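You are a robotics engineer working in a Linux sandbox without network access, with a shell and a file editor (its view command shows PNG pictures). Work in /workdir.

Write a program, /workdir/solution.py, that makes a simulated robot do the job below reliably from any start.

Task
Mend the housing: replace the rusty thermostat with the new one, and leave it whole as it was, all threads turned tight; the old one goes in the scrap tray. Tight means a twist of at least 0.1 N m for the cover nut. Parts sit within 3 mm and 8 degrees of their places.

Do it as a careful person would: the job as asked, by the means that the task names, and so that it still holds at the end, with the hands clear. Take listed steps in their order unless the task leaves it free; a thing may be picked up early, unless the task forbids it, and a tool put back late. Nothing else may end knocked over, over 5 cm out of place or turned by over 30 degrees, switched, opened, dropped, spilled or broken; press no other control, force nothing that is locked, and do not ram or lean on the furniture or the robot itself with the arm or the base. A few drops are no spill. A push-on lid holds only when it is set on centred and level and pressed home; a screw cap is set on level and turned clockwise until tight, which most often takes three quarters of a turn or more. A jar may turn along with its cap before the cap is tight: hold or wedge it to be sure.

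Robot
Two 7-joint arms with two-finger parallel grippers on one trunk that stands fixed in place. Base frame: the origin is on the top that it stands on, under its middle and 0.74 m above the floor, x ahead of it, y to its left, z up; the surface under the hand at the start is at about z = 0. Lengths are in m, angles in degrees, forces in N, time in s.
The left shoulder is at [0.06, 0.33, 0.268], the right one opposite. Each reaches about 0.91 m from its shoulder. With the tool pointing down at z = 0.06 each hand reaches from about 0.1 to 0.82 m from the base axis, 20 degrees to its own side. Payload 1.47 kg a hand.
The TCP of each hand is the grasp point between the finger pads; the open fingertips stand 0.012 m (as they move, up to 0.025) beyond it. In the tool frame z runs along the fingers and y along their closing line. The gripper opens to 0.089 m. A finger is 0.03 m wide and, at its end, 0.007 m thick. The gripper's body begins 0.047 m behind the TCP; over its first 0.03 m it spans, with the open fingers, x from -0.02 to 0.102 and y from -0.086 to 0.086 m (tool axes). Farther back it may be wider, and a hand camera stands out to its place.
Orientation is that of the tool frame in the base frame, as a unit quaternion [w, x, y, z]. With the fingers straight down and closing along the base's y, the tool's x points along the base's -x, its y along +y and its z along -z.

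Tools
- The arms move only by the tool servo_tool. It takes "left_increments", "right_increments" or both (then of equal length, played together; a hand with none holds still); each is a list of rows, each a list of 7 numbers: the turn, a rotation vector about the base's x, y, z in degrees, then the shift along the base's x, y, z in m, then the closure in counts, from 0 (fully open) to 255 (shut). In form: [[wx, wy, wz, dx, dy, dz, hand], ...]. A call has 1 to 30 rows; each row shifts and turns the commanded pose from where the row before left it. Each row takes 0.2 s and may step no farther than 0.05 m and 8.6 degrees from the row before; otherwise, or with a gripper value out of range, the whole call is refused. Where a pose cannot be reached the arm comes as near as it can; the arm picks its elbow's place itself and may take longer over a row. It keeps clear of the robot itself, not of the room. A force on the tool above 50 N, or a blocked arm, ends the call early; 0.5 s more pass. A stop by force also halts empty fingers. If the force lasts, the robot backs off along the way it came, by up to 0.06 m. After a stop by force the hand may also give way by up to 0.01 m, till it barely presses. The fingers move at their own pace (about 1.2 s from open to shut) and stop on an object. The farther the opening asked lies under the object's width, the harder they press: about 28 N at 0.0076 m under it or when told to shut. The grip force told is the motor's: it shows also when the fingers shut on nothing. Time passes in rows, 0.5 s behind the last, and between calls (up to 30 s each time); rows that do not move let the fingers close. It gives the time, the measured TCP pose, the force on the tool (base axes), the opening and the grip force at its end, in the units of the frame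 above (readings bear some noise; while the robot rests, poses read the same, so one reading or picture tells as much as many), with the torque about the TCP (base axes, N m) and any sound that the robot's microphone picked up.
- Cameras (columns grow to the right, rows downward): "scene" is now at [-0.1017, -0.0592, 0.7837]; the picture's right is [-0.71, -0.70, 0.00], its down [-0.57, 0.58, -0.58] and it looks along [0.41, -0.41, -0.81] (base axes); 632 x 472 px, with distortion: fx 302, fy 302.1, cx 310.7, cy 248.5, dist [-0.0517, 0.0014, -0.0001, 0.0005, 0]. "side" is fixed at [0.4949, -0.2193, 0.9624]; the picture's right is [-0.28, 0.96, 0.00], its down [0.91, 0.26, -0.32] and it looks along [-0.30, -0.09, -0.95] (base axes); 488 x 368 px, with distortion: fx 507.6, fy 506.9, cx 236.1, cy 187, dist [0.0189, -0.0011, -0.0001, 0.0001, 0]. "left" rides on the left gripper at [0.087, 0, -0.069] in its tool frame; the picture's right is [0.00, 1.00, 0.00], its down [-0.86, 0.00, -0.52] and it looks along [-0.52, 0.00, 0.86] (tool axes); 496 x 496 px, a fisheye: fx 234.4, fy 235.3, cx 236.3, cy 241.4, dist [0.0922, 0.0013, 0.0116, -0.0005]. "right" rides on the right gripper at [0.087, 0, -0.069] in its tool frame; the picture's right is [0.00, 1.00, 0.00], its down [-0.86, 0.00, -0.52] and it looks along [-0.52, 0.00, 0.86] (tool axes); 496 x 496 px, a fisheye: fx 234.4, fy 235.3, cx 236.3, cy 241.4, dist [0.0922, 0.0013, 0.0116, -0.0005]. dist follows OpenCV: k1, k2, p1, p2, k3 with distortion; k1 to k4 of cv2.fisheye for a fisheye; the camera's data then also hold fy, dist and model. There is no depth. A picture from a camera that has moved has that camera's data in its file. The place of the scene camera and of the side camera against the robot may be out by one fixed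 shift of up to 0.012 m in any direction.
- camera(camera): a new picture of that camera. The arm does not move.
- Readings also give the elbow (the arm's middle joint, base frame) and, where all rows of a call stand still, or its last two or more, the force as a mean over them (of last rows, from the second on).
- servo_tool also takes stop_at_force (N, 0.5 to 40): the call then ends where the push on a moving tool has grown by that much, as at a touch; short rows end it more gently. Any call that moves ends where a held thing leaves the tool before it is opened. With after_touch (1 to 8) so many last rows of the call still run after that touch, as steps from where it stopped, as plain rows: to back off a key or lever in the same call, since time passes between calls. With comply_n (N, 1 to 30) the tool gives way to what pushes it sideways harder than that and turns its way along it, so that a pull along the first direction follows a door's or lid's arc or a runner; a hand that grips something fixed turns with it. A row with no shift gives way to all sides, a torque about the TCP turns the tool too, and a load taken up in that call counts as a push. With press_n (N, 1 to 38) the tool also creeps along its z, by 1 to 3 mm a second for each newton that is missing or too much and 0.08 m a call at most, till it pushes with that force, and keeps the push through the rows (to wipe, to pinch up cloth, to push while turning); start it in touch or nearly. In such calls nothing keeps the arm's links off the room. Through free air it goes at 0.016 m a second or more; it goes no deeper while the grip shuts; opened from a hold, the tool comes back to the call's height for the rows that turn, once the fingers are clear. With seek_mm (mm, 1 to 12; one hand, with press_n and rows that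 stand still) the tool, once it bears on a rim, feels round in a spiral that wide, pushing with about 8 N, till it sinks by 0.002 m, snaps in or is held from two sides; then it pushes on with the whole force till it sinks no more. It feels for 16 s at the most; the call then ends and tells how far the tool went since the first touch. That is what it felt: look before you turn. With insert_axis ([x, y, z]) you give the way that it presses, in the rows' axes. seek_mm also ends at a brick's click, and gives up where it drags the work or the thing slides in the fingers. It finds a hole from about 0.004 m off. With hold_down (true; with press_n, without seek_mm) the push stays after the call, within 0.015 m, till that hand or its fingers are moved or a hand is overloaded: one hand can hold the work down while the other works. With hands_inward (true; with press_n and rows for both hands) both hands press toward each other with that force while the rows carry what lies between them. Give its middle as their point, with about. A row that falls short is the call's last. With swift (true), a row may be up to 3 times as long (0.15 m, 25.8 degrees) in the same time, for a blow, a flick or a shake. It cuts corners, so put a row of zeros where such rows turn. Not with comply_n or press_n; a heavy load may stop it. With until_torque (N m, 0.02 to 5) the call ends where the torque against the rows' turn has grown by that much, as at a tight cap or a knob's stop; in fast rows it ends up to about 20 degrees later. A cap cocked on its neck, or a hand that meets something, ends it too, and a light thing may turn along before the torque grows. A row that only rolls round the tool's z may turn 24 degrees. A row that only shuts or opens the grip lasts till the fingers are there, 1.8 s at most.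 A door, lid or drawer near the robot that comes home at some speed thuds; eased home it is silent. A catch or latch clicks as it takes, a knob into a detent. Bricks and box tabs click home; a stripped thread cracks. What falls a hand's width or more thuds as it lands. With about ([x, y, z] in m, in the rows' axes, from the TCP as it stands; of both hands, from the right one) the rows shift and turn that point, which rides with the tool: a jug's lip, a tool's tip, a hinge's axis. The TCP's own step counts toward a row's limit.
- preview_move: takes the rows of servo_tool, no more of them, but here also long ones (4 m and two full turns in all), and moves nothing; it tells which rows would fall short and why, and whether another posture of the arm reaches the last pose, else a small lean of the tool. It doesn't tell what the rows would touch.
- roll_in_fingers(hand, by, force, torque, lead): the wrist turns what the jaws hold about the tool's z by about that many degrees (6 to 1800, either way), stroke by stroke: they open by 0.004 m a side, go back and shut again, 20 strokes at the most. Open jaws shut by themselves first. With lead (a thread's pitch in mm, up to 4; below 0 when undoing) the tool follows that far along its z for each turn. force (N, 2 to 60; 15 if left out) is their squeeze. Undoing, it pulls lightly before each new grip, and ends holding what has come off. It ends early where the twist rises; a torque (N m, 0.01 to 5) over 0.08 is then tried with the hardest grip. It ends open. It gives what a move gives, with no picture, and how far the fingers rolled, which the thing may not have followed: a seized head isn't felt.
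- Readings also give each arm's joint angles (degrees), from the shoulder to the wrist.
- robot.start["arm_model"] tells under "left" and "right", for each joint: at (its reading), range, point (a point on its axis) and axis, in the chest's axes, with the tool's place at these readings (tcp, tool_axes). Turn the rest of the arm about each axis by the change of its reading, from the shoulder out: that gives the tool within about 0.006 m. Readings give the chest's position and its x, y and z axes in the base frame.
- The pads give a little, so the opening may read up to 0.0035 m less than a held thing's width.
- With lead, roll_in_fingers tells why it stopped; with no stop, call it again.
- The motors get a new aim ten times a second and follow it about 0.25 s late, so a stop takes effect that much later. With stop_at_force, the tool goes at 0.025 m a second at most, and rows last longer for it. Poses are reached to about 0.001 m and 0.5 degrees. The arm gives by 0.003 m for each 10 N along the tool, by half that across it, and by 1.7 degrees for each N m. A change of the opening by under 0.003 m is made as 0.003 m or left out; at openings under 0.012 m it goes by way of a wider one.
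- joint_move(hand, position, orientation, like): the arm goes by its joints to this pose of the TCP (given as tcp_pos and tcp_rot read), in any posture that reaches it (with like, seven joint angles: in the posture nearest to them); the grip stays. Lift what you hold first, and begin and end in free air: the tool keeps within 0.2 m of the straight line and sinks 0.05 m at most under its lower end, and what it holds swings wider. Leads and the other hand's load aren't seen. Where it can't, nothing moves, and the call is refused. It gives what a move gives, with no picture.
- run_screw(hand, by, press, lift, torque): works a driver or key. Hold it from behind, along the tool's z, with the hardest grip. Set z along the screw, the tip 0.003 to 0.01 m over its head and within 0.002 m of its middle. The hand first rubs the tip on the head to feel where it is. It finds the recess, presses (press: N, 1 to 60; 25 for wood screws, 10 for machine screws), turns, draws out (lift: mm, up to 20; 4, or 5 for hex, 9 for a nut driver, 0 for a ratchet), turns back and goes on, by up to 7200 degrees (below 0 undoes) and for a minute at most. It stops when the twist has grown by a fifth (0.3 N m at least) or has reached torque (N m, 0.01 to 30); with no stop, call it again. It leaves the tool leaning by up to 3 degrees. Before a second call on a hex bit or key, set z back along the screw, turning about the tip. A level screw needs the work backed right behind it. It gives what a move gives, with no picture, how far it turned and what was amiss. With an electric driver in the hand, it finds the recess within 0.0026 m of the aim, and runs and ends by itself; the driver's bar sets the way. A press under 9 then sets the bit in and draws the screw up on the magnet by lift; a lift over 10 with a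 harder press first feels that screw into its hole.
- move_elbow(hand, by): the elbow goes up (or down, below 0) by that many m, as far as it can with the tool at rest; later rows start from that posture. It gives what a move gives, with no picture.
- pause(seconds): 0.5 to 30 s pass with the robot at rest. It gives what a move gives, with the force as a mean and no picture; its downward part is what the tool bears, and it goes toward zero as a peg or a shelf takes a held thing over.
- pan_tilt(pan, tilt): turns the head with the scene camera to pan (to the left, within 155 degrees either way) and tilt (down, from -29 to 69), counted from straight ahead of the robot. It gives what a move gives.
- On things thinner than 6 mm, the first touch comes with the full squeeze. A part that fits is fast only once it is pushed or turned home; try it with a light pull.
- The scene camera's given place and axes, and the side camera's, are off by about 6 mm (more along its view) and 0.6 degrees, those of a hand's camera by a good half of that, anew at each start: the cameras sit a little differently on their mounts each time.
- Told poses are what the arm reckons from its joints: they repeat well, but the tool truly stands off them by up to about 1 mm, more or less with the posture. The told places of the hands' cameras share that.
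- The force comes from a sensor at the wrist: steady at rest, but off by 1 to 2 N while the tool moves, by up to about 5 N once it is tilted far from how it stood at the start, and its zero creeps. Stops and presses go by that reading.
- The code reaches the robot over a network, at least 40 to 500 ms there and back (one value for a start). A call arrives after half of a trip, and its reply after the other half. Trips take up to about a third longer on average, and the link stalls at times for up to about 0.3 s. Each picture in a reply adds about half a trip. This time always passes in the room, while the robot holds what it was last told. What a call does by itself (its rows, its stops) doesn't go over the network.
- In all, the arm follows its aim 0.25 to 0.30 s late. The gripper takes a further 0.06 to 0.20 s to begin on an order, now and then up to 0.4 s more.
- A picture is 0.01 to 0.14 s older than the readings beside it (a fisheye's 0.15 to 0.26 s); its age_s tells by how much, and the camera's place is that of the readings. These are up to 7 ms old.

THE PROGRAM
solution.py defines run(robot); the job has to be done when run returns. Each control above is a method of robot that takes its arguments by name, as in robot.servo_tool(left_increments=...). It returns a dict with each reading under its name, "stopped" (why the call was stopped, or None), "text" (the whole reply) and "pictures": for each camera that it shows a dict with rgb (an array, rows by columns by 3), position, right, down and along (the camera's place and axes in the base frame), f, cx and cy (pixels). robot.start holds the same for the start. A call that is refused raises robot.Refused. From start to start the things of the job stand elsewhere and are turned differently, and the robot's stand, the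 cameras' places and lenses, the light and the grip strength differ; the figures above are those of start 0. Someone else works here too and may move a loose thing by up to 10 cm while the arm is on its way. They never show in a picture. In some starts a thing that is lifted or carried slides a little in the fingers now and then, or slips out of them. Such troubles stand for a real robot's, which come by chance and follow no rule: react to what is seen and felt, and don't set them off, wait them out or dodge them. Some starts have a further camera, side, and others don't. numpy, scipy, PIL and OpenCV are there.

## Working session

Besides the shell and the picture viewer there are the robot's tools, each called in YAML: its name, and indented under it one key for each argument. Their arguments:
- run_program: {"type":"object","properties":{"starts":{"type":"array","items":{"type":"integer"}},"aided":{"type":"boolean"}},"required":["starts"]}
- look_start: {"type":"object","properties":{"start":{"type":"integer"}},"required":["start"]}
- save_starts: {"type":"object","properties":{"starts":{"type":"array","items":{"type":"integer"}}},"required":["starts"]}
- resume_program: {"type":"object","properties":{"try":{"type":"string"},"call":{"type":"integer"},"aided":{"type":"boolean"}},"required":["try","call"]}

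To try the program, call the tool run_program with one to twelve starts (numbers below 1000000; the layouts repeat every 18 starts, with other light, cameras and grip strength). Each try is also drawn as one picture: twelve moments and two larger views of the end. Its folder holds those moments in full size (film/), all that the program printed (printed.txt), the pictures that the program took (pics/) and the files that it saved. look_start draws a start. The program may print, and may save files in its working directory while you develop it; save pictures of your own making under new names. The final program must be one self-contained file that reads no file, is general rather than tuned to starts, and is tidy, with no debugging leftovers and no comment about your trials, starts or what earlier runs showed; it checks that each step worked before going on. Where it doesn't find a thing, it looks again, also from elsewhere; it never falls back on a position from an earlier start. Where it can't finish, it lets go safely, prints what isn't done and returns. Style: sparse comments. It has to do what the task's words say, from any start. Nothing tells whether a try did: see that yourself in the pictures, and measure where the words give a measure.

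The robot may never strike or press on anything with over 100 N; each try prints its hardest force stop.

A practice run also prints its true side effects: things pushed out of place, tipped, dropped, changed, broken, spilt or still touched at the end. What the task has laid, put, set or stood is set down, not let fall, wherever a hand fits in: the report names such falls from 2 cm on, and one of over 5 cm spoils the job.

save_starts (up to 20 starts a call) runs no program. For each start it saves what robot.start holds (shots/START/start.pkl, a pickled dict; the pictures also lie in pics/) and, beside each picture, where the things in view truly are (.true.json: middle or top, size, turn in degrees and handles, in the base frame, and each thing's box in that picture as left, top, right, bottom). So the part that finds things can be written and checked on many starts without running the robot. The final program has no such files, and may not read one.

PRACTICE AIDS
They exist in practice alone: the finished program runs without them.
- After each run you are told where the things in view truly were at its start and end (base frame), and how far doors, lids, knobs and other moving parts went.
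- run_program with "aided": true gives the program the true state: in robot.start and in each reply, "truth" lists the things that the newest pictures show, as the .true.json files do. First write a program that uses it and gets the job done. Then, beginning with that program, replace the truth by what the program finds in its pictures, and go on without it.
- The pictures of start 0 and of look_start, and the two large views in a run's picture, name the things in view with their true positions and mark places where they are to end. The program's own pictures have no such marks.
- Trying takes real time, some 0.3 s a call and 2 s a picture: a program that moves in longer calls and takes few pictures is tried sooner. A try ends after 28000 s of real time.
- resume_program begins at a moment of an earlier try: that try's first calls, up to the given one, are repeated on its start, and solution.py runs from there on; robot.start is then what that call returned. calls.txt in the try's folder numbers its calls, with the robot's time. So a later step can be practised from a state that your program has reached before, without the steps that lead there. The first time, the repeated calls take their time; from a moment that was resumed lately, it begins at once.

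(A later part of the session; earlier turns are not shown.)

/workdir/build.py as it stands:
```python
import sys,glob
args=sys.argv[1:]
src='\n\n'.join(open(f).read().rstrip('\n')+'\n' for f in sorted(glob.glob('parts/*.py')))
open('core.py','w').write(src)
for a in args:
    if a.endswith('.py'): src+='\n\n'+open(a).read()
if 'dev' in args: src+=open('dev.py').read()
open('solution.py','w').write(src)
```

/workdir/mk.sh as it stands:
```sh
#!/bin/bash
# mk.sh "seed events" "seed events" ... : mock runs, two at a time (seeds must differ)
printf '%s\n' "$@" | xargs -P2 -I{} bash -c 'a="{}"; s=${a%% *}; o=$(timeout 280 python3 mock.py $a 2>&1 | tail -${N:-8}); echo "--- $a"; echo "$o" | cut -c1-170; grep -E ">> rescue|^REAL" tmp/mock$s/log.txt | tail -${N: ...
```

```bash
cd /workdir && cat parts/30_arm.py parts/40_parts.py parts/50_bench.py
```

```text
# Hand poses are kept upright: z runs up the wrist, y is the closing line, the camera sits at -x.
TOOL_IN_HAND = np.diag([-1.0, 1.0, -1.0])
SHUT = 0.0
CRUISE = 0.34
STEEPEST = 62
REARMOST = -0.05


def hand_pose(reading, side):
    w, x, y, z = reading[side + "_tcp_rot"]
    return Pose(reading[side + "_tcp_pos"], Rotation.from_quat([x, y, z, w]).as_matrix() @ TOOL_IN_HAND)


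class Arm:
    def __init__(self, robot, side):
        self.robot, self.side, self.reading = robot, side, robot.start
        self.outward = 1 if side == "left" else -1
        self.shoulder = np.array([0.06, 0.33 * self.outward, 0.0])
        self.rest = flat(0.3, 0.58 * self.outward, CRUISE + 0.04, -135 * self.outward)
        self.aim, self.opening = self.pose, FULL_OPENING
        self.mount, self.calibrated = Pose(), False

    @property
    def pose(self):
        return hand_pose(self.reading, self.side)

    @property
    def width(self):
        return self.reading[self.side + "_grip_width"]

    @property
    def twist(self):
        return self.reading[self.side + "_wrist_torque"][2]

    def heading(self, pose):
        """Wrist roll: 0 with the camera facing away from the shoulder, at its stop near 180."""
        return wrap(pose.yaw + 180 - bearing(pose.p - self.shoulder))

    def headed(self, point, heading):
        return flat(*point, bearing(point - self.shoulder) + 180 + heading)

    def raised(self, pose, z):
        """The pose as near to that height as the arm's length allows."""
        ceiling = math.sqrt(max(0.0, 0.71 ** 2 - apart(pose(0.25 * UP), self.shoulder) ** 2))
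        return pose.at_height(max(pose.p[2], min(z, ceiling)))

    def strain(self, pose):
        """Grows toward the limits of reach, roll and lean, and near the trunk and the other arm."""
        reach, bulk = apart(pose(0.25 * UP), self.shoulder), pose([[0, 0, 0.1], [-0.087, 0, 0.07]])
        limits = np.array([0.178 / reach, math.hypot(reach, pose.p[2]) / 0.725, abs(self.heading(pose)) / 168,
                           pose.tilt / STEEPEST, 0.135 / apart(bulk, self.shoulder * [1, -1, 1]).min(),
                           0.07 / apart(bulk, 0).min()])
        if limits.max() >= 1 or pose.p[0] < REARMOST:
            return math.inf
        return 10 * (limits ** 4).sum() + pose.tilt / 10

    def between(self, start, end, step, angle):
        """Poses from start to end, swung about the shoulder so that the wrist never meets its stop."""
        def polar(pose):
            return np.array([apart(pose.p, self.shoulder), bearing(pose.p - self.shoulder), pose.p[2],
                             self.heading(pose), *pose.lean])

        def cartesian(q):
            spot = self.shoulder + turn([0, 0, q[1]]) @ [q[0], 0, q[2]]
            return Pose(spot, turn(q[4:]) @ turn([0, 0, q[1] + q[3] - 180]))

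        a, b = polar(start), polar(end)
        d = b - a
        length = math.hypot(d[0], math.radians(d[1]) * max(a[0], b[0]), d[2])
        swing = abs(d[1] + d[3]) + np.linalg.norm(d[4:])
        count = max(1, math.ceil(length / step), math.ceil(swing / angle))
        return [cartesian(a + d * (i + 1) / count) for i in range(count)]

    def route(self, stops, step, angle):
        return [pose for a, b in itertools.pairwise([self.aim, *stops]) for pose in self.between(a, b, step, angle)]

    def rows(self, poses):
        """Shifts are whole tenths of a millimetre, so that no rounding adds up."""
        counts = round(255 * (1 - self.opening / FULL_OPENING))
        steps = (np.append(turn_vector(b.R @ a.R.T), b.p.round(4) - a.p.round(4))
                 for a, b in itertools.pairwise([self.aim, *poses]))
        return {self.side + "_increments": [[*step.tolist(), counts] for step in steps]}

    def call(self, control, **arguments):
        try:
            return getattr(self.robot, control)(**arguments)
        except self.robot.Refused as refusal:
            raise Trouble(f"{control} was refused: {refusal}") from None

    def can_follow(self, *stops):
        reply = self.call("preview_move", **self.rows(self.route(stops, 0.12, 45)[:30]))
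        return self.side + " hand would fall short" not in reply

    def play(self, poses, **options):
        """One row for each pose. Gives the reason for a stop, or None."""
        for first in range(0, len(poses), 30):
            line = [self.aim, *poses[first:first + 30]]
            self.reading = self.call("servo_tool", **self.rows(line[1:]), **options)
            stopped = self.reading["stopped"]
            self.aim = self.pose if stopped else line[-1]
            if stopped and "on the row's line" in stopped:
                here = self.pose
                a, b = min(itertools.pairwise(line), key=lambda ab: np.linalg.norm(ab[0].p + ab[1].p - 2 * here.p))
                way = unit(b.p - a.p)
                self.aim = Pose(a.p + way * (way @ (here.p - a.p)), here.R)
            if stopped:
                return stopped
        return None

    def move(self, *stops, step=0.04, roughly=False):
        """Through free air."""
        stopped = self.play(self.route(stops, step, 8.2))
        if stopped:
            raise Trouble(stopped)
        off, twisted = self.pose.p - self.aim.p, turn_vector(self.pose.R @ self.aim.R.T)
        short = np.linalg.norm(off) > 0.006 or np.linalg.norm(twisted) > 4
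        self.aim = self.pose if short else Pose(self.aim.p + 0.35 * off, turn(0.35 * twisted) @ self.aim.R)
        if short and not roughly:
            raise Trouble(f"the {self.side} hand fell short")

    def settle(self, pose):
        """Arrive as exactly as the joints allow; they ignore tiny steps, so each try takes a run-up."""
        self.move(pose)
        for _ in range(3):
            if apart(self.pose.p, pose.p) > 0.00045:
                self.move(pose.shifted(0.005 * UP), pose)

    def feel(self, way, force, step=0.002):
        """Go that way till the force is met. Gives the reason for a stop, or None."""
        count = max(1, math.ceil(np.linalg.norm(way) / step))
        return self.play([self.aim.shifted(way * (i + 1) / count) for i in range(count)], stop_at_force=force)

    def screw(self, by, step=22.5, **options):
        """Roll the wrist and follow the thread's lead. Gives the reason for a stop, or None."""
        angles = np.linspace(0, by, max(1, math.ceil(abs(by) / step)) + 1)[1:]
        lead = PITCH / 360 if self.opening == SHUT else 0
        return self.play([self.aim.shifted(lead * angle * UP) @ flat(yaw=angle) for angle in angles], **options)

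    def fingers(self, opening):
        self.opening = min(opening, FULL_OPENING)
        self.play([self.aim])
        if abs(self.width - self.opening) > 0.002:
            self.wait()
        return self.width

    def wait(self):
        self.reading = self.call("pause", seconds=0.5)

    def raise_elbow(self):
        self.reading = self.call("move_elbow", hand=self.side, by=0.2)
        self.aim = self.pose

    def look(self):
        self.wait()
        picture = self.call("camera", camera=self.side)["pictures"][self.side]
        return View(picture, self.pose, self.width, self.mount)
class Grip(Pose):
    """A hand pose in a part's frame, given by its fingertips, and the part's width between the fingers."""

    def __init__(self, tips, width, play=0.011):
        super().__init__(tips(fingertip(width) * UP), tips.R)
        self.width, self.opening = width, width + play


def grips_from_above(z, width, yaws=(0,), leans=(0,)):
    return [Grip(flat(z=z + 0.015 * abs(math.sin(math.radians(lean))), yaw=yaw) @ pitched(lean), width)
            for lean, yaw in itertools.product(leans, yaws)]


class Part(Thing):
    """A loose part. It is steady while its height and tilt are known, and home once it is where it is to end.

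    Its waists (height, width, whether round) are where it can be gripped when it lies askew.
    """

    def __init__(self, name, shape, pose, steady=True):
        super().__init__(shape, pose)
        self.name, self.steady = name, steady
        self.home = self.lost = False
        self.trip, self.views, self.snags = [], [], []
        if shape is NUT:
            self.grips = grips_from_above(0.0045, 0.013)
            self.waists = [(0.0015, 0.0168, True), (0.0105, 0.013, False)]
        elif shape is COVER:
            self.grips = grips_from_above(0.032, 0.032, yaws=range(0, 360, 30))
            self.waists = [(0.052, 0.032, True), (0.005, 0.07, False)]
        else:
            self.grips = grips_from_above(0.0355, 0.012, leans=(0, -12, 12, -24, 24))
            self.waists = [(0.028, 0.0535, True), (0.01, 0.031, True), (0.005, 0.031, True), (0.042, 0.012, False)]

    def seen_at(self, pose):
        self.pose = pose.shifted(-min(0.0, Thing(self.shape, pose).foot) * UP)

    def has_snagged(self, hand):
        return any(np.abs(hand(CAMERA.centre) - snag(CAMERA.centre)).max() < 0.008 for snag in self.snags)

    def twins(self):
        """The poses that count as its present one; the cover has to stay the same way round."""
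        return [self.pose] if self.shape is COVER else spun(self.pose, self.shape.period)

    def makeshift_grips(self):
        """Grips across the waists, or the cover's lip, each with how far inside the pads' edges it bears."""
        for z, width, is_round in self.waists:
            yaws = bearing(UP @ self.pose.R) + np.arange(0, 360, 20) if is_round else range(0, 360, self.shape.period)
            for yaw, pitch, depth in itertools.product(yaws, range(5, 180, 10), (0.011, 0.007, 0.004)):
                for x, flip in itertools.product((0, 0.015 - depth, depth - 0.015), (0, 180)):
                    yield Grip(flat(z=z, yaw=yaw) @ pitched(pitch) @ flat(x, 0, -depth, flip), width, 0.009), depth
        if self.shape is COVER:
            for yaw, flip in itertools.product(range(0, 360, 5), (-90, 90)):
                yield Grip(flat(z=LIP / 2, yaw=yaw) @ pitched(90) @ flat(z=0.028, yaw=flip), LIP, 0.009), 0.004

    def stance(self, grip, tilt):
        """The part at that tilt, as low over the origin as the fingers allow, and the gap left under it."""
        body = Thing(self.shape, Pose(R=turn(-tilt * unit(grip.lean))))
        lowest = min(body.foot, Thing(hand_shape(round(grip.opening, 3)), body.pose @ grip).foot - 0.002)
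        return body.pose.shifted(-np.array([*body.centre[:2], lowest])), body.foot - lowest
TABLE = grid((0.26, 0), (0.3, 0.75), 0.005)
MIDDLE = np.array([0.28, 0.0, 0.0])
HOVER = 0.05


class Bench:
    """What is known of the table, and how to move and look over it."""

    def __init__(self, robot):
        self.arms = [Arm(robot, side) for side in ("left", "right")]
        self.arm = self.arms[-1]
        self.things, self.parts, self.housing = [], [], None
        self.load = self.grip = self.hold = None

    def around(self, *things):
        return [thing for thing in self.things + self.parts if thing not in things]

    def assembly(self):
        return [self.housing] + [part for part in self.parts if part is not self.load and part.steady
                                 and apart(part.pose.p, self.housing.pose.p) < 0.055 and part.pose.p[2] > 0.02]

    def is_clear(self, pose, opening, margin, part=None):
        """Whether the hand has room there: with its load, which may sag, or else at work on the part."""
        movers = [Thing(hand_shape(round(opening, 3)), pose)]
        if self.load and not part:
            movers += [Thing(self.load.shape, pose.shifted(-sag * UP) @ self.hold) for sag in (0, 0.012)]
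        return all(mover.foot > margin / 4 and not any(mover.meets(thing, margin) for thing in self.around(part, self.load))
                   for mover in movers)

    def way_to(self, goal, *onward):
        """Up, across and down, as low as is safe; failing that, by the middle, where the wrist turns freely."""
        arm, start = self.arm, self.arm.aim
        lowest = max(start.p[2], goal.p[2])
        for headings in ([], [arm.heading(start), arm.heading(goal)]):
            ways = ([arm.raised(start, z), *(arm.headed(MIDDLE + z * UP, heading) for heading in headings),
                     arm.raised(goal, z), goal] for z in np.arange(lowest, max(lowest, CRUISE) + 0.03, 0.025))
            clear = (way for way in ways if all(self.is_clear(pose, arm.width, 0.01)
                                                for leg in itertools.pairwise(way[:-1])
                                                for pose in arm.between(*leg, 0.015, 10)))
            for way in itertools.islice(clear, 0, 4, 3):
                if arm.can_follow(*way, *onward):
                    return way
        return None

    def wriggle_free(self):
        """Step out from under the other arm's shoulder and take a fresh posture."""
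        arm = self.arm
        away = 0.04 * unit((arm.aim.p - arm.shoulder * [1, -1, 1]) * [1, 1, 0])
        for way in (away + 0.01 * UP, away + 0.04 * UP):
            if self.is_clear(arm.aim.shifted(way), arm.width, 0.003):
                arm.feel(way, 3, 0.005)
        arm.raise_elbow()

    def go(self, goal, roughly=False):
        way = self.way_to(goal)
        if not way:
            self.wriggle_free()
            way = self.way_to(goal)
        if not way:
            raise Trouble(f"the {self.arm.side} hand finds no way")
        self.arm.move(*way, step=0.025 if self.load else 0.04, roughly=roughly)

    def arms_for(self, point):
        """The arms, with the handier one for that point first."""
        return sorted(self.arms, key=lambda arm: abs(apart(point, arm.shoulder) - 0.43) + 0.1 * (arm is not self.arm))

    def use(self, arm):
        if arm is not self.arm:
            self.go(self.arm.rest, roughly=True)
            self.arm = arm
        if self.housing and not arm.calibrated:
            self.calibrate()

    def look(self):
        view = self.arm.look()
        if self.load:
            self.load.pose = view.hand @ self.hold
        return view

    def look_from(self, poses):
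        """Views from those of the poses that the hand can take."""
        for pose in poses:
            way = self.arm.strain(pose) < math.inf and self.is_clear(pose, self.arm.width, 0.01) and self.way_to(pose)
            if way:
                self.arm.move(*way, roughly=True)
                yield self.look()

    def look_round(self, point, z, headings=(-100, 0, 100)):
        """Views of a point from several sides, from farther off where the hand can't get over it."""
        if not self.load:
            self.arm.fingers(FULL_OPENING)
        views, order = [], -1 if self.arm.heading(self.arm.aim) > 0 else 1
        for rise, back, heading in itertools.product((0, 0.08), (0, 0.08, 0.16), (*headings, 150, 50, -50, -150)):
            pose = self.arm.headed(np.array([*point[:2], z + rise]), order * heading) @ flat(-back)
            if len(views) < len(headings) and all(abs(wrap(pose.yaw - view.hand.yaw)) > 45 for view in views):
                views += self.look_from([pose])
        return views

    def calibrate(self):
        """Find how the camera sits on its hand from views all round the housing."""
        views = self.look_round(self.housing.pose.p, 0.16, (-110, 0, 110))
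        if len(views) > 1:
            things = self.assembly()
            if fit(things, views, self.around(*things), SLIDING, MOUNT_PLAY, reaches=WIDE) < ALIKE:
                raise Trouble("the housing does not look as it should")
            self.arm.mount = views[0].mount
        self.arm.calibrated = True

    def refit_housing(self, views):
        things = self.assembly()
        fit(things, views, self.around(*things), (0.0005, 0.0005, 0, 0, 0, 0.3), reaches=FINE)
```

```bash
cd /workdir && cat parts/55_finder.py parts/60_handler.py
```

```text
class Finder(Bench):
    """Keeping track of the loose parts."""

    def __init__(self, robot):
        super().__init__(robot)
        self.first_views = []
        self.bare = np.zeros(len(TABLE), bool)

    def locate(self, part, views):
        """Refine the part's pose; it has to show in the last view."""
        period, scene = part.shape.period, self.around(part)
        stances = spun(part.pose @ flat(yaw=-period / 2), 15, period) if part.pose.tilt < 30 else [part.pose]
        pose = seek(part.shape, stances, HERE, views, scene, SLIDING if part.steady else LOOSE, [part.pose])
        if not pose or likeness([Thing(part.shape, pose)], views[-1:], scene) < 0.8 * ALIKE:
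            raise Trouble(f"the {part.name} is not where it was")
        part.seen_at(pose)
        ledge = min(LEDGES, key=lambda z: abs(z - pose.p[2]))
        if not part.steady and pose.tilt < 5 and abs(ledge - pose.p[2]) < 0.002:
            part.pose, part.steady = flat(*part.centre[:2], ledge, pose.yaw), True
            fit([part], views, scene, SLIDING)

    def inspect(self, part, grip):
        """Look at the part, from two sides unless it is steady, ending in line with the grip."""
        poised = (part.pose @ grip).drawn_back(HOVER)
        aside = [flat(*part.centre[:2], part.centre[2] + 0.1, poised.yaw + swing) for swing in (-70, 70)]
        aside.sort(key=lambda pose: abs(self.arm.heading(pose) - self.arm.heading(self.arm.aim)))
        aside += [pose @ flat(x, 0, z) for x, z in ((0, 0.08), (-0.08, 0.04)) for pose in aside]
        views = [] if part.steady else list(part.views or itertools.islice(self.look_from(aside), 1))
        self.go(poised)
        views.append(self.look())
        self.locate(part, views)
        return views

    def follow(self, thing, views):
        """Keep track of the tray or the leaflet, which are light enough to be pushed. Tells whether it shows."""
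        scene, before = self.around(thing), thing.pose
        if likeness([thing], views, scene) > CONVINCING or fit([thing], views, scene, PUSHED, reaches=WIDE) > 0.5:
            return True
        thing.pose = before
        views = self.look_round(self.housing.pose.p, CRUISE)
        stances = spun(flat(yaw=before.yaw - 90), 5, 180)
        found = seek(thing.shape, stances, grid(before.p, 0.15, 0.01), views, scene, PUSHED, [before])
        thing.pose = found or before
        note("follow", found and (found.p - before.p) * 1e3)
        return found is not None

    def views_of(self, point, z):
        for arm in self.arms_for(point):
            self.use(arm)
            views = self.look_round(point, z)
            if len(views) > 1:
                return views
        return []

    def recognise(self, part, poses, views):
        """The best fit of the part from any of the poses, or None where it is not there."""
        def trial(start):
            thing = Thing(part.shape, start)
            score = merit(thing, views, scene, TUMBLED, NARROW if part.shape is NUT else WIDE[2:])
            rests = -0.004 < thing.foot < (0.125 if apart(thing.centre, self.housing.pose.p) < 0.07 else 0.04)
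            shows = likeness([thing], views, []) > 0.6 * ALIKE and colour_match(part.shape, thing.pose, views)[0] > 0.2
            alone = all(np.linalg.norm(thing.centre - other.centre) > 0.012 for other in scene if other in self.parts)
            return score if rests and shows and alone else 0.0, thing.pose

        scene = self.around(part)
        starts = (pose @ flat(yaw=yaw) for pose in best_of(map(trial, poses), 3) for yaw in (-20, -7, 0, 7, 20))
        trials = [*map(trial, starts)]
        note("recognise", part.name, best(trials)[1](part.shape.centre) * 1e3, best(trials)[1].tilt, best(trials)[0])
        return best([(CONVINCING, None), *trials])[1]

    def leads(self, part):
        """Points where the part may be, near its last place first, each with a likely pose or None and its views."""
        shape, scene, last = part.shape, self.around(part), part.centre
        tried = [other.centre for other in scene if other.shape is shape and not other.lost]
        for place in [last, *sorted(grid(MIDDLE, (0.2, 0.4), 0.2)[::2], key=lambda place: apart(place, last))]:
            views = self.views_of(place, 0.2)
            if not views:
                continue
            for thing in self.things if place is last else ():
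                if thing.shape in (TRAY, LEAFLET) and apart(thing.centre, last) < thing.shape.radius + 0.2:
                    self.follow(thing, views)
            if pose := self.recognise(part, [part.pose, *part.trip], views):
                yield pose(shape.centre), pose, views
            fresh = (lead for lead in patches(shape, place, 0.32, views, scene, self.first_views)
                     if lead[0] > REARMOST and all(apart(lead, point) > 0.03 for point in tried))
            for lead in itertools.islice(fresh, 3):
                tried.append(lead)
                yield lead, None, views

    def search(self, part):
        """Look for a part that has fallen or been moved, following each lead from close by."""
        shape = part.shape
        part.lost, part.steady = True, False
        for lead, likely, wide in self.leads(part):
            note("lead", lead * 1e3, bool(likely))
            views = self.views_of(lead, lead[2] + shape.radius + 0.08) or wide
            centres = [lead] if likely else patches(shape, lead, 0.06, views, self.around(part), self.first_views)
            for centre in itertools.islice(centres, 2):
                if pose := self.recognise(part, filter(None, [likely, *tumbled(shape, centre, views)]), views):
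                    part.seen_at(max(spun(pose, shape.period), key=lambda twin: twin.R[:, 0] @ part.pose.R[:, 0]))
                    part.lost, part.views = False, views
                    return
        raise Trouble(f"the {part.name} is nowhere to be seen")

    def free_spots(self, part, near, gap=0.015):
        """Places on the bare table with room round the part, nearest first."""
        taken = np.vstack([TABLE[~self.bare]] + [thing.pose(thing.shape.points) for thing in self.around(part)])
        spots = grid((0.26, 0), (0.24, 0.66), 0.03)
        room = KDTree(taken[:, :2]).query(spots[:, :2])[0]
        spots = sorted(spots[room > max(0.025, part.shape.radius) + gap], key=lambda spot: apart(spot, near))
        return [pose for spot in spots[:30] for pose in spun(Pose(spot), 30)]
FEELING_ROUND = [np.zeros(3), *ring(0.001, sides=6), *ring(0.002, sides=8)]


class Handler(Finder):
    """Picking parts up and setting them down."""

    def has_room(self, part, grip, pose, margin=0.002):
        return all(self.is_clear((pose @ grip).drawn_back(by), grip.opening, margin, part) for by in (0, HOVER))

    def workable(self, part, grip, poses):
        """The first of the part's poses at which the hand can get to the grip, or None."""
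        roomy = (pose for pose in poses if self.has_room(part, grip, pose) and not part.has_snagged(pose @ grip))
        return next((pose for pose in itertools.islice(roomy, 20) if self.way_to((pose @ grip).drawn_back(HOVER), pose @ grip)), None)

    def plan(self, part, grips, places, arms):
        """Take up the arm that best gets the part to one of the places. Gives the grip and the place, or None."""
        def ranked(arm, grip, poses):
            efforts = {pose: arm.strain(pose @ grip) + 10 * apart(pose.p, part.pose.p) for pose in poses}
            poses = sorted((pose for pose in poses if efforts[pose] < math.inf), key=efforts.get)
            return min(efforts.values(), default=math.inf), poses

        options = []
        for arm, grip in [(self.arm, self.grip)] if self.load else itertools.product(arms, grips):
            effort, starts = ranked(arm, grip, [part.pose] if self.load else part.twins())
            more, ends = ranked(arm, grip, places if starts else [])
            if ends:
                options.append((effort + more + 2 * (arm is not self.arm), arm, grip, starts, ends))
        options.sort(key=lambda option: option[0])
        for _, arm, grip, starts, ends in sorted(options, key=lambda option: option[1] is not options[0][1]):
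            self.use(arm)
            start = part.pose if self.load else self.workable(part, grip, starts)
            place = start and self.workable(part, grip, ends)
            if place:
                part.pose = start
                return grip, place
        return None

    def is_holding(self):
        return self.arm.width > 0.5 * self.grip.width

    def clamp(self, part):
        if abs(self.arm.fingers(SHUT) - self.grip.width) > 0.003:
            raise Trouble(f"the fingers did not get hold of the {part.name}")
        self.load = part

    def approach(self, part, grip):
        self.arm.raise_elbow()
        self.arm.fingers(grip.opening)
        return self.inspect(part, grip)

    def take(self, part, grip):
        """Go in along the fingers and close them on the part."""
        arm, goal = self.arm, part.pose @ grip
        if not self.has_room(part, grip, part.pose, 0):
            raise Trouble(f"the hand has no room at the {part.name}")
        axis = goal.R[:, 2]
        arm.settle(goal.drawn_back(0.03))
        arm.feel(axis * (axis @ (goal.p - arm.pose.p)), 5, 0.003)
        if axis @ (arm.pose.p - goal.p) > 0.0025:
            raise Trouble(f"the fingers met something at the {part.name}")
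        self.grip, part.home = grip, False
        self.clamp(part)
        part.views, part.snags = [], []
        self.hold = grip.inverse().shifted(arm.pose.inverse()(goal.p) * [1, 0, 1])

    def lift(self):
        if self.arm.feel(HOVER * UP, 12, 0.003):
            raise Trouble(f"the {self.load.name} did not come up")
        self.load.pose = self.arm.pose @ self.hold

    def check_hold(self, view):
        """Follow the part if it has slid in the fingers. Gives how far."""
        part, scene = self.load, self.around(self.load)
        if not self.is_holding():
            raise Trouble(f"the {part.name} has slipped out")
        slides = np.outer(np.arange(-28, 1), 0.001 * UP)
        seen = Thing(part.shape, part.pose.shifted(slides[edge_match(part, [view], scene, slides).argmax()]))
        alike = fit([seen], [view], scene, (0.0005, 0, 0.003, 0, 3, 3), axes=view.hand.R, reaches=FINE)
        slid = part.centre[2] - seen.centre[2]
        note("hold", part.name, alike, likeness([part], [view], scene), view.hand.R.T @ (seen.centre - part.centre) * 1e3, turn_vector(part.pose.R.T @ seen.pose.R))
        if slid < 0.0015 or alike < likeness([part], [view], scene) + 0.08:
            return 0.0
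        part.pose, self.hold = seen.pose, view.hand.inverse() @ seen.pose
        return slid

    def lower(self, place, offsets=HERE, is_home=None):
        """Bring the load down till it bears, feeling round the place if it comes to rest too high."""
        arm, part, height = self.arm, self.load, min(0.045, self.load.pose.p[2] - place.p[2])
        for offset in offsets:
            goal = place.shifted(offset) @ self.hold.inverse()
            arm.settle(goal.shifted(height * UP))
            stopped = height > 0.01 and arm.feel((0.006 - height) * UP, 5) or arm.feel(-0.02 * UP, 4, 0.001)
            height = arm.pose.p[2] - goal.p[2]
            note("lower", part.name, offset * 1e3, height * 1e3, (arm.pose.p - goal.p) * 1e3)
            if not stopped or not self.is_holding():
                break
            if is_home() if is_home else height < (0.0017 if len(offsets) > 1 else 0.008):
                return
            height = max(height, 0) + 0.005
            arm.move(arm.aim.at_height(goal.p[2] + height))
            height -= self.check_hold(self.look())
        raise Trouble(f"the {part.name} did not go into its place")

    def let_go(self):
        part, arm = self.load, self.arm
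        part.pose, self.load = arm.pose @ self.hold, None
        arm.fingers(self.grip.opening)
        if arm.feel(HOVER * arm.aim.R[:, 2], 8, 0.005):
            raise Trouble(f"the fingers caught on the {part.name}")

    def carry(self, part, grip, place):
        """Pick the part up and hold it over the place. Gives a view of it there."""
        if not self.load:
            part.snags.append(part.pose @ grip)
            self.approach(part, grip)
            part.trip = [part.pose, place]
            self.take(part, grip)
            self.lift()
            if self.check_hold(self.look()) > 0.007:
                self.lower(part.trip[0], FEELING_ROUND[:7])
                self.let_go()
                raise Trouble(f"the {part.name} was sliding out of the fingers")
        self.go((place @ self.hold.inverse()).shifted(HOVER * UP))
        view = self.look()
        self.check_hold(view)
        return view

    def rescue(self, part):
        """Take a part that lies awkwardly however it can be had, and set it down in the open, more upright."""
        options = []
        for grip, depth in part.makeshift_grips():
            hand = Thing(hand_shape(round(grip.width + 0.003, 3)), part.pose @ grip)
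            if hand.pose.tilt < STEEPEST and not hand.meets(part, 0) and self.has_room(part, grip, part.pose):
                for tilt in (0, 20, 35, 65, 100, 140):
                    stance, gap = part.stance(grip, tilt)
                    lean = max(hand.pose.tilt, (stance @ grip).tilt)
                    if lean < STEEPEST and gap < 0.013:
                        options.append((tilt + 100 * (tilt > 35) + lean + 2000 * gap - 3000 * depth, grip, stance))
        spots = self.free_spots(part, self.housing.pose.p, 0.035)
        for _, grip, stance in sorted(options, key=lambda option: option[0])[:400]:
            planned = self.plan(part, [grip], [spot @ stance for spot in spots], self.arms)
            if planned:
                note("rescue", part.name, part.pose.tilt, len(options), round(_), round(stance.tilt), round(Thing(part.shape, stance).foot * 1e3), grip.width, round((part.pose @ grip).tilt), round((stance @ grip).tilt))
                self.carry(part, *planned)
                self.lower(planned[1], is_home=lambda: True)
                self.let_go()
                return self.search(part)
        note("rescue", part.name, part.pose.tilt, len(options))
        raise Trouble(f"no hand can get at the {part.name}")

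    def fetch(self, part, places, arms=None):
        """Bring the part over one of the places. Gives that place and a view of it."""
        for _ in range(4):
            planned = self.plan(part, part.grips, places, arms or self.arms)
            if planned:
                return planned[1], self.carry(part, *planned)
            if self.load:
                break
            self.rescue(part)
        raise Trouble(f"no hand can take the {part.name} there")

    def set_down(self, place, offsets=HERE):
        part = self.load
        self.lower(place, offsets)
        self.let_go()
        part.pose, part.steady = place, True
        view = self.look()
        self.locate(part, [view])
        return view

    def park(self, part):
        place, view = self.fetch(part, self.free_spots(part, part.pose.p))
        cells = np.flatnonzero(apart(TABLE, place.p) < part.shape.radius + 0.01)
        self.bare[cells] = False
        cells = cells[view.sees(TABLE[cells], self.around())]
        covered = cells[sample(view.colours["wood"], view.project(TABLE[cells])) < 0.3]
        note("park", len(covered), len(cells))
        if len(covered) > 3 + 0.15 * len(cells):
            raise Trouble("something lies where the table was bare")
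        self.set_down(place)

    def back_off(self, part):
        """Get the hand clear after a mishap; it keeps only what comes along freely."""
        arm = self.arm
        arm.wait()
        if self.load:
            stuck = not self.is_holding() or arm.feel(0.02 * UP, 8)
            self.load.pose = arm.pose @ self.hold
            if not stuck:
                return
            self.load = None
        part.lost, part.steady = True, False
        if arm.opening == SHUT:
            arm.fingers(max(arm.width + 0.011, self.grip.opening))
        if arm.aim.p[2] < 0.17:
            arm.feel(HOVER * arm.aim.R[:, 2], 10, 0.005)
```

```bash
cd /workdir && cat parts/70_job.py; cat dev.py force.py
```

```text
LOOKOUTS = [[(0.28, 0.34, -90), (0.28, 0.06, 0)], [(0.4, 0.15, -170), (0.28, 0.3, 90)], [(0.2, 0.1, -90), (0.4, 0.5, -90)]]
TIGHT = 0.2


def closed_housing(pose):
    return [Thing(HOUSING, pose), Part("cover", COVER, pose @ flat(z=COVER_SEAT))] + [
        Part("nut", NUT, pose @ flat(x, 0, NUT_SEAT, 30)) for x in STUDS]


class Job(Handler):
    def __init__(self, robot):
        super().__init__(robot)
        self.tray = self.cover = self.old = self.new = self.nuts = None
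        self.seats, self.found_in_tray = {}, 0

    def find_housing(self, views):
        """The housing's pose or None. Corrects each camera's mount roughly on the way."""
        def trial(pose, arm):
            things, copies = closed_housing(pose), [copy.copy(view) for view in views[arm]]
            whole = fit(things, copies, [], SLIDING, MOUNT_PLAY, reaches=WIDE)
            return min(whole, likeness(things[1:], copies, things[:1])), things[0].pose, copies[0].mount

        stances, spots = spun(Pose(), 10, 180), grid((0.3, 0), (0.25, 0.65), 0.01)
        trials = [trial(pose, arm) for arm in views for pose in guesses(HOUSING, stances, spots, views[arm], [])]
        pose = best([(ALIKE, None), *trials])[1]
        for arm in views if pose else ():
            alike, _, mount = trial(pose, arm)
            if alike > ALIKE:
                arm.mount = mount
            for view in views[arm]:
                view.pose = view.told @ arm.mount
        return pose

    def make_out(self, pose, views):
        """Find the other things round the housing. Tells whether all are there."""
        def find(shape, step, spots, play=SLIDING):
            found = seek(shape, spun(Pose(), step, shape.period), spots, views, self.around(), play)
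            return found and Thing(shape, found)

        housing, self.cover, *self.nuts = closed_housing(pose)
        self.old = Part("rusty thermostat", OLD, pose @ flat(z=THERMOSTAT_SEAT, yaw=90))
        self.things, self.parts = [housing, *POSTS], [self.cover, self.old, *self.nuts]
        self.first_views = views
        for view in views:
            self.bare |= view.sees(TABLE, []) & (sample(view.colours["wood"], view.project(TABLE)) > 0.5)
        table = grid((0.27, 0), (0.3, 0.7), 0.009)
        leaflet = find(LEAFLET, 5, grid(pose.p, 0.4, 0.015), PUSHED)
        self.tray, rack = find(TRAY, 10, table), find(RACK, 10, grid(pose.p, 0.25, 0.008))
        self.things += filter(None, (leaflet, self.tray, rack))
        new = find(NEW, 20, table, LOOSE)
        self.new = new and Part("new thermostat", NEW, new.pose, steady=False)
        note("found", [t and (t.pose.p.round(4), round(t.pose.yaw, 1), round(likeness([t], views, self.around(t)), 2)) for t in (housing, leaflet, self.tray, rack, new)])
        return leaflet and self.tray and self.new

    def survey(self):
        views = {}
        for lookouts in LOOKOUTS:
            for arm in self.arms:
                self.use(arm)
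                for view in self.look_from(flat(x, y * arm.outward, CRUISE, yaw * arm.outward) for x, y, yaw in lookouts):
                    views.setdefault(arm, []).append(view)
            pose = self.find_housing(views)
            if pose and self.make_out(pose, sum(views.values(), [])):
                break
        for name, thing in (("housing", self.cover), ("scrap tray", self.tray), ("new thermostat", self.new)):
            if not thing:
                raise Trouble(f"the {name} is nowhere to be seen")
        self.housing = self.things[0]
        self.parts.append(self.new)
        self.seats[self.cover] = flat(z=COVER_SEAT)
        self.use(self.arms_for(self.housing.pose.p)[0])

    def stud_under(self, nut):
        """Where along the housing the stud is that the nut sits on, or None."""
        on = self.housing.pose.inverse() @ nut.pose
        return next((x for x in STUDS if np.linalg.norm(on.p - [x, 0, 0.096]) < 0.007 and on.tilt < 15), None)

    def room_to_turn(self, nut, pose):
        """Take up an arm that can work a nut there. Gives the nut's pose at a stroke's clockwise end, and its span."""
        grip = nut.grips[0]
        for arm, span in itertools.product(self.arms_for(pose.p), (180, 120)):
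            self.use(arm)
            for low in sorted(spun(pose, 60), key=lambda low: abs(arm.heading(low @ flat(yaw=span / 2)))):
                hands = [low @ flat(yaw=yaw) @ grip for yaw in range(-30, span + 1, 15)]
                if (arm.heading(hands[0]) + span < 135 and arm.strain(hands[0]) < math.inf
                        and all(self.is_clear(hand, grip.opening, 0.001, nut) for hand in hands)
                        and self.way_to(hands[0].drawn_back(HOVER), hands[0], hands[-1])):
                    return low, span
        raise Trouble("no hand has room to turn the nut")

    def grip_on_stud(self, nut, yaw):
        x = self.stud_under(nut)
        nut.pose = flat(*nut.pose.p, yaw)
        self.refit_housing(self.approach(nut, nut.grips[0]))
        note("nut on stud", (self.housing.pose.inverse() @ nut.pose).p * 1e3, nut.pose.yaw - yaw)
        nut.pose = flat(*self.housing.pose([x, 0, nut.pose.p[2]]), nut.pose.yaw)
        nut.trip = [nut.pose.at_height(THREAD_START)]
        self.take(nut, nut.grips[0])

    def is_threaded(self):
        """Try the held nut with a light pull."""
        before = self.arm.aim
        stopped = self.arm.feel(0.005 * UP, 5, 0.0005)
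        if not self.is_holding():
            raise Trouble("the nut has slipped out")
        if stopped:
            self.arm.move(before)
        return bool(stopped)

    def regrip(self, nut, by):
        self.load = None
        self.arm.fingers(self.grip.opening)
        if self.arm.screw(by):
            raise Trouble("the hand met something while turning back")
        self.clamp(nut)

    def take_off_nut(self, nut):
        if self.stud_under(nut) is not None:
            low, span = self.room_to_turn(nut, flat(*nut.pose.p, nut.pose.yaw))
            self.grip_on_stud(nut, low.yaw)
            while True:
                if self.arm.screw(span) or nut.pose.p[2] > THREAD_START + 0.003:
                    raise Trouble("the nut does not come off")
                nut.pose = nut.pose @ flat(z=PITCH * span / 360)
                if nut.pose.p[2] > THREAD_START - 0.0004 and not self.is_threaded():
                    break
                self.regrip(nut, -span)
            self.lift()
        self.park(nut)

    def start_nut(self, nut, x):
        """Set the nut on the stud and turn it till the thread has caught."""
        def catches():
            self.arm.screw(-span)
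            if self.is_threaded():
                return True
            self.arm.screw(span)
            return False

        low, span = self.room_to_turn(nut, self.housing.pose @ flat(x, 0, THREAD_START, 30))
        place, view = self.fetch(nut, [low @ flat(yaw=span)], [self.arm])
        self.refit_housing([view])
        place = flat(*self.housing.pose([x, 0, THREAD_START]), place.yaw)
        self.lower(place, FEELING_ROUND[:7], catches)
        self.let_go()
        nut.pose, nut.steady = place @ flat(z=-PITCH * span / 360), True

    def comes_tight(self, slack):
        """Turn on in small steps till the twist is well up. Tells whether it got there."""
        twists = np.zeros(11)
        for i in range(len(twists)):
            self.arm.screw(-2)
            twists[i] = self.arm.twist - slack
            if (twists >= TIGHT).sum() >= 2 or (twists >= 0.7 * TIGHT).sum() >= 6:
                note("tight", twists[:i + 1], slack)
                return True
        note("not tight", twists, slack)
        return False

    def tighten(self, nut):
        low, span = self.room_to_turn(nut, flat(*nut.pose.p, nut.pose.yaw))
        arm, seat = self.arm, flat(self.stud_under(nut), 0, NUT_SEAT)
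        self.grip_on_stud(nut, low.yaw + span)
        start, slack = arm.aim.yaw, [arm.twist]
        while not (arm.screw(-span, 22.5 if nut.pose.p[2] > NUT_SEAT + PITCH else 8, until_torque=0.08)
                   and self.comes_tight(np.median(slack))):
            turned = (start - arm.aim.yaw) % 360
            nut.pose = nut.pose @ flat(z=-PITCH * turned / 360)
            if nut.pose.p[2] < NUT_SEAT - 1.5 * PITCH or len(slack) > 30:
                raise Trouble("the nut does not come tight")
            self.regrip(nut, turned)
            slack.append(arm.twist)
        self.let_go()
        nut.pose, nut.steady = flat(*nut.pose.p[:2], NUT_SEAT, nut.pose.yaw), True
        self.check_seated(nut, seat, [self.look()])

    def put_on_nut(self, nut):
        if self.stud_under(nut) is None:
            taken = [self.stud_under(other) for other in self.nuts]
            self.start_nut(nut, next(x for x in STUDS if x not in taken))
        self.tighten(nut)

    def check_seated(self, part, seat, views):
        part.home = False
        self.refit_housing(views)
        self.locate(part, views)
        off = (self.housing.pose @ seat).inverse() @ part.pose
        note("seated", part.name, off.p * 1e3, off.yaw)
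        if np.linalg.norm(off.p) > 0.002 or part.shape is not NUT and abs(wrap(off.yaw, 180)) > 5:
            raise Trouble(f"the {part.name} does not sit right")
        part.home = True

    def seat(self, part):
        seat = self.seats[part]
        place, view = self.fetch(part, spun(self.housing.pose @ seat, 360 if part is self.cover else 180))
        self.refit_housing([view])
        self.check_seated(part, seat, [self.set_down(Pose(self.housing.pose(seat.p), place.R), FEELING_ROUND)])

    def close(self, cover):
        """Put the cover on, once sure that nothing has knocked the thermostat."""
        if not self.is_in_the_way(cover):
            self.check_seated(self.new, self.seats[self.new], self.look_round(self.new.centre, 0.14, (-50, 50)))
        self.seat(cover)

    def note_seat(self, old):
        """The new thermostat is to sit as the old one does."""
        views = self.look_round(old.centre, 0.14, (-50, 50))
        self.refit_housing(views)
        self.locate(old, views)
        self.seats[self.new] = flat(z=THERMOSTAT_SEAT, yaw=old.pose.yaw - self.housing.pose.yaw)

    def is_scrapped(self, old):
        x, y, _ = self.tray.pose.inverse()(old.centre)
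        return abs(x) < 0.05 and abs(y) < 0.035 and old.foot < 0.012

    def lay_in_tray(self, old):
        for _ in range(3):
            place, view = self.fetch(old, spun(self.tray.pose @ flat(z=TRAY_FLOOR), 30))
            if self.follow(self.tray, [view]) and apart(self.tray.pose.p, place.p) < 0.01:
                self.follow(self.tray, [self.set_down(place)])
                return
        raise Trouble("the scrap tray is nowhere to be seen")

    def scrap(self, old):
        """One that has fallen into the tray is set down anew, unless the fingers fail to get it there."""
        if self.new not in self.seats:
            self.note_seat(old)
        self.found_in_tray += self.is_scrapped(old)
        if self.found_in_tray < 3 or not self.is_scrapped(old):
            self.lay_in_tray(old)
        if not self.is_scrapped(old):
            raise Trouble("the rusty thermostat is not in the tray")
        old.home = True

    def is_in_the_way(self, part):
        return apart(part.centre, self.housing.pose.p) < 0.06 + part.shape.radius

    def to_do(self):
        """The steps that are left, in their order."""
        if self.load:
            yield f"set the {self.load.name} down", self.park, self.load
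        yield from ((f"find the {part.name}", self.search, part) for part in self.parts if part.lost)
        if not self.new.home:
            yield from (("take a nut off", self.take_off_nut, nut) for nut in self.nuts if self.is_in_the_way(nut))
            if self.is_in_the_way(self.cover):
                yield "take the cover off", self.park, self.cover
        steps = [("put the rusty thermostat in the scrap tray", self.scrap, self.old),
                 ("seat the new thermostat", self.seat, self.new), ("put the cover back on", self.close, self.cover),
                 *(("put a nut back on and turn it tight", self.put_on_nut, nut) for nut in self.nuts)]
        yield from ((name, step, part) for name, step, part in steps if not part.home)

    def work(self):
        self.survey()
        tries = collections.Counter()
        while left := list(self.to_do()):
            name, step, part = left[0]
            note("STEP", name)
            tries[name, part] += 1
            if tries[name, part] > 12:
                raise Trouble(f"could not {name}")
            try:
                step(part)
            except Trouble as trouble:
                note("TROUBLE", trouble)
                print(f"Trying to {name}: {trouble}")
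                tries[name, part] += 4 if part.lost else 0
                self.back_off(part)

    def withdraw(self):
        """Set down whatever is still held and take the hand away."""
        if self.load:
            self.arm.feel(-self.arm.pose.p[2] * UP, 4)
            self.let_go()
        self.go(self.arm.rest, roughly=True)


def run(robot):
    job = Job(robot)
    for stage in (job.work, job.withdraw):
        try:
            stage()
        except Trouble as trouble:
            print("Stopped:", trouble)
    left = [name for name, _, _ in job.to_do()] if job.housing else ["the whole job"]
    print("Not done: " + "; ".join(left) if left else "The thermostat is replaced and the housing is closed tight.")


import pickle as _pk, time as _tm, builtins as _bi, traceback as _tb
_LOG = open('log.txt', 'w')
def _log(*a):
    _LOG.write(' '.join(str(x) for x in a) + '\n'); _LOG.flush()
def print(*a):
    _log('##', *a); _bi.print(*a)
np.set_printoptions(precision=2, suppress=True, linewidth=200)
def note(*a):
    _log('>>', *[round(float(x), 3) if isinstance(x, (float, np.floating)) else x for x in a])
_JOB = []
_init = Bench.__init__
def _new_init(s, robot):
    _init(s, robot); _JOB.append(s)
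Bench.__init__ = _new_init
_locate = Finder.locate
def _new_locate(s, part, views):
    before = part.centre
    try:
        _locate(s, part, views)
    finally:
        note('locate', part.name, part.centre * 1e3, 'yaw', part.pose.yaw, 'tilt', part.pose.tilt, 'moved', (part.centre - before) * 1e3, 'alike', likeness([part], views, s.around(part)), 'col', colour_match(part.shape, part.pose, views))
Finder.locate = _new_locate
_SHAPES = {id(v): k for k, v in list(globals().items()) if isinstance(v, Shape)}
def _world(side):
    if not _JOB: return None
    j = _JOB[0]; a = [a for a in j.arms if a.side == side][0]
    return dict(mount=(a.mount.p, a.mount.R), things=[(_SHAPES[id(t.shape)], P.p, P.R, t is j.load) for t in j.around() for P in [a.pose @ j.hold if t is j.load else t.pose]])
_NAMES = {'cover nut': 'nut', 'outlet cover': 'cover', 'rusty thermostat': 'old', 'new thermostat': 'new', 'scrap tray': 'tray'}
class _Spy:
    def __init__(s, robot):
        s._r = robot; s.start = robot.start; s.Refused = robot.Refused; s.n = 0; s.last = robot.start; s.seen = set(); s.t0 = _tm.time()
    def __getattr__(s, name):
        def call(**k):
            r = getattr(s._r, name)(**k); s.n += 1
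            side = k.get('hand') or k.get('camera') or ('left' if 'left_increments' in k else 'right')
            opt = {a: b for a, b in k.items() if 'increments' not in a and a not in ('hand', 'camera')}
            rows = k.get(side + '_increments')
            if name == 'camera':
                state = {a: b for a, b in s.last.items() if a not in ('pictures', 'text', 'truth', 'arm_model')}
                P = dict(r['pictures'][side]); P['png'] = cv2.imencode('.png', P.pop('rgb'))[1]
                _pk.dump(dict(pic=P, state=state, side=side, truth=r.get('truth'), world=_world(side)), open('p%03d.pkl' % s.n, 'wb'))
                _log(s.n, 'camera', side)
            elif name == 'preview_move':
                _log(s.n, 'preview', side, r['text'][:170].replace('\n', ' '))
            else:
                s.last = r
                if name == 'pause' and _JOB: side = _JOB[0].arm.side
                P = hand_pose(r, side)
                extra = [l for l in r['text'].split('\n') if not l.startswith(('time', 'left_', 'right_', 'chest', 'head', 'left joints', 'right joints'))]
                _log(s.n, name[:5], side[0], 'n%d g%d' % (len(rows), rows[-1][6]) if rows else '', opt or '', 't', r['time'], r[side + '_tcp_pos'], 'yaw %.1f tilt %.1f' % (P.yaw, P.tilt),
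                     'F', r[side + '_ft_force'], 'Tz', r[side + '_wrist_torque'][2], 'w', r[side + '_grip_width'], r[side + '_finger_force'],
                     'j', [round(x) for x in r[side + '_joint angles']], ' | '.join(extra))
            if r.get('truth'):
                s.truth = r['truth']
                now = {(_NAMES[t['name']], tuple(t['centre']), t['yaw'], t['tilt']) for t in r['truth'] if t['name'] in _NAMES}
                for t in sorted(now - s.seen): _log('      T', *t)
                names = {t[0] for t in now}
                s.seen = now | {t for t in s.seen if t[0] not in names}
            return r
        return call
_run = run
def run(robot):
    spy = _Spy(robot)
    try:
        _run(spy)
    except Exception:
        _log(_tb.format_exc()); raise
    finally:
        _log('REAL', round(_tm.time() - spy.t0), 'CPU', round(_tm.process_time()), 'MB', __import__('resource').getrusage(0).ru_maxrss >> 10)


# dev only: let big parts fall in mid-carry
def _rig(chance, tilts):
    carry, state = Handler.carry, dict(rng=None, done=set())
    def rigged(self, part, grip, place):
        state['rng'] = rng = state['rng'] or np.random.default_rng(int(np.sum(self.arm.robot.start['pictures']['scene']['rgb'])))
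        key = (part.name, self.new.home)
        if key in state['done'] or grip not in part.grips:
            return carry(self, part, grip, place)
        def go(goal, **k):
            if not self.load:
                return Bench.go(self, goal, **k)
            state['done'].add(key)
            if rng.random() > (0.25 if part.shape is NUT else chance):
                return Bench.go(self, goal, **k)
            arm = self.arm; poses = arm.route(self.way_to(goal), 0.025, 8.2); k = rng.integers(1, len(poses) + 1)
            arm.play(poses[:k]); here = arm.aim
            tilted = here @ pitched(rng.choice(tilts))
            if self.is_clear(tilted, arm.width, 0.005) and arm.can_follow(tilted): arm.move(tilted, roughly=True)
            note('FORCED', part.name, here.p * 1e3, arm.aim.tilt)
            arm.fingers(0.085 if part.shape is COVER else 0.05); arm.move(here, roughly=True); arm.fingers(SHUT)
            raise Trouble('forced drop')
        self.go = go
        try:
            return carry(self, part, grip, place)
        finally:
            del self.go
    Handler.carry = rigged
_rig(0.8, (-20, -10, 0, 10, 20))
```

```bash
cd /workdir && python3 build.py dev && N=4 ./mk.sh "1" "2 drop3:1 drop4:2"; free -m; df -h /workdir | tail -1; du -sh runs
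```

```text
--- 1
The thermostat is replaced and the housing is closed tight.
MOCK 1 [] OK t 736
REAL 28 CPU 29 MB 334
--- 2 drop3:1 drop4:2
Trying to take the cover off: the held thing left the tool
Trying to put the rusty thermostat in the scrap tray: the held thing left the tool
The thermostat is replaced and the housing is closed tight.
MOCK 2 ['drop3:1', 'drop4:2'] OK t 972
>> rescue rusty thermostat 125.161 1210 52 35 0 0.053 40 50
>> rescue rusty thermostat 65.905 1919 2 0 0 0.053 34 35
>> rescue cover 106.851 121 64 35 0 0.032 29 50
REAL 150 CPU 150 MB 588
               total        used        free      shared  buff/cache   available
Mem:            3984         368        3268          13         586        3616
Swap:              0           0           0
/dev/vda        252G  5.5G   76G   7% /
3.7G	runs
```

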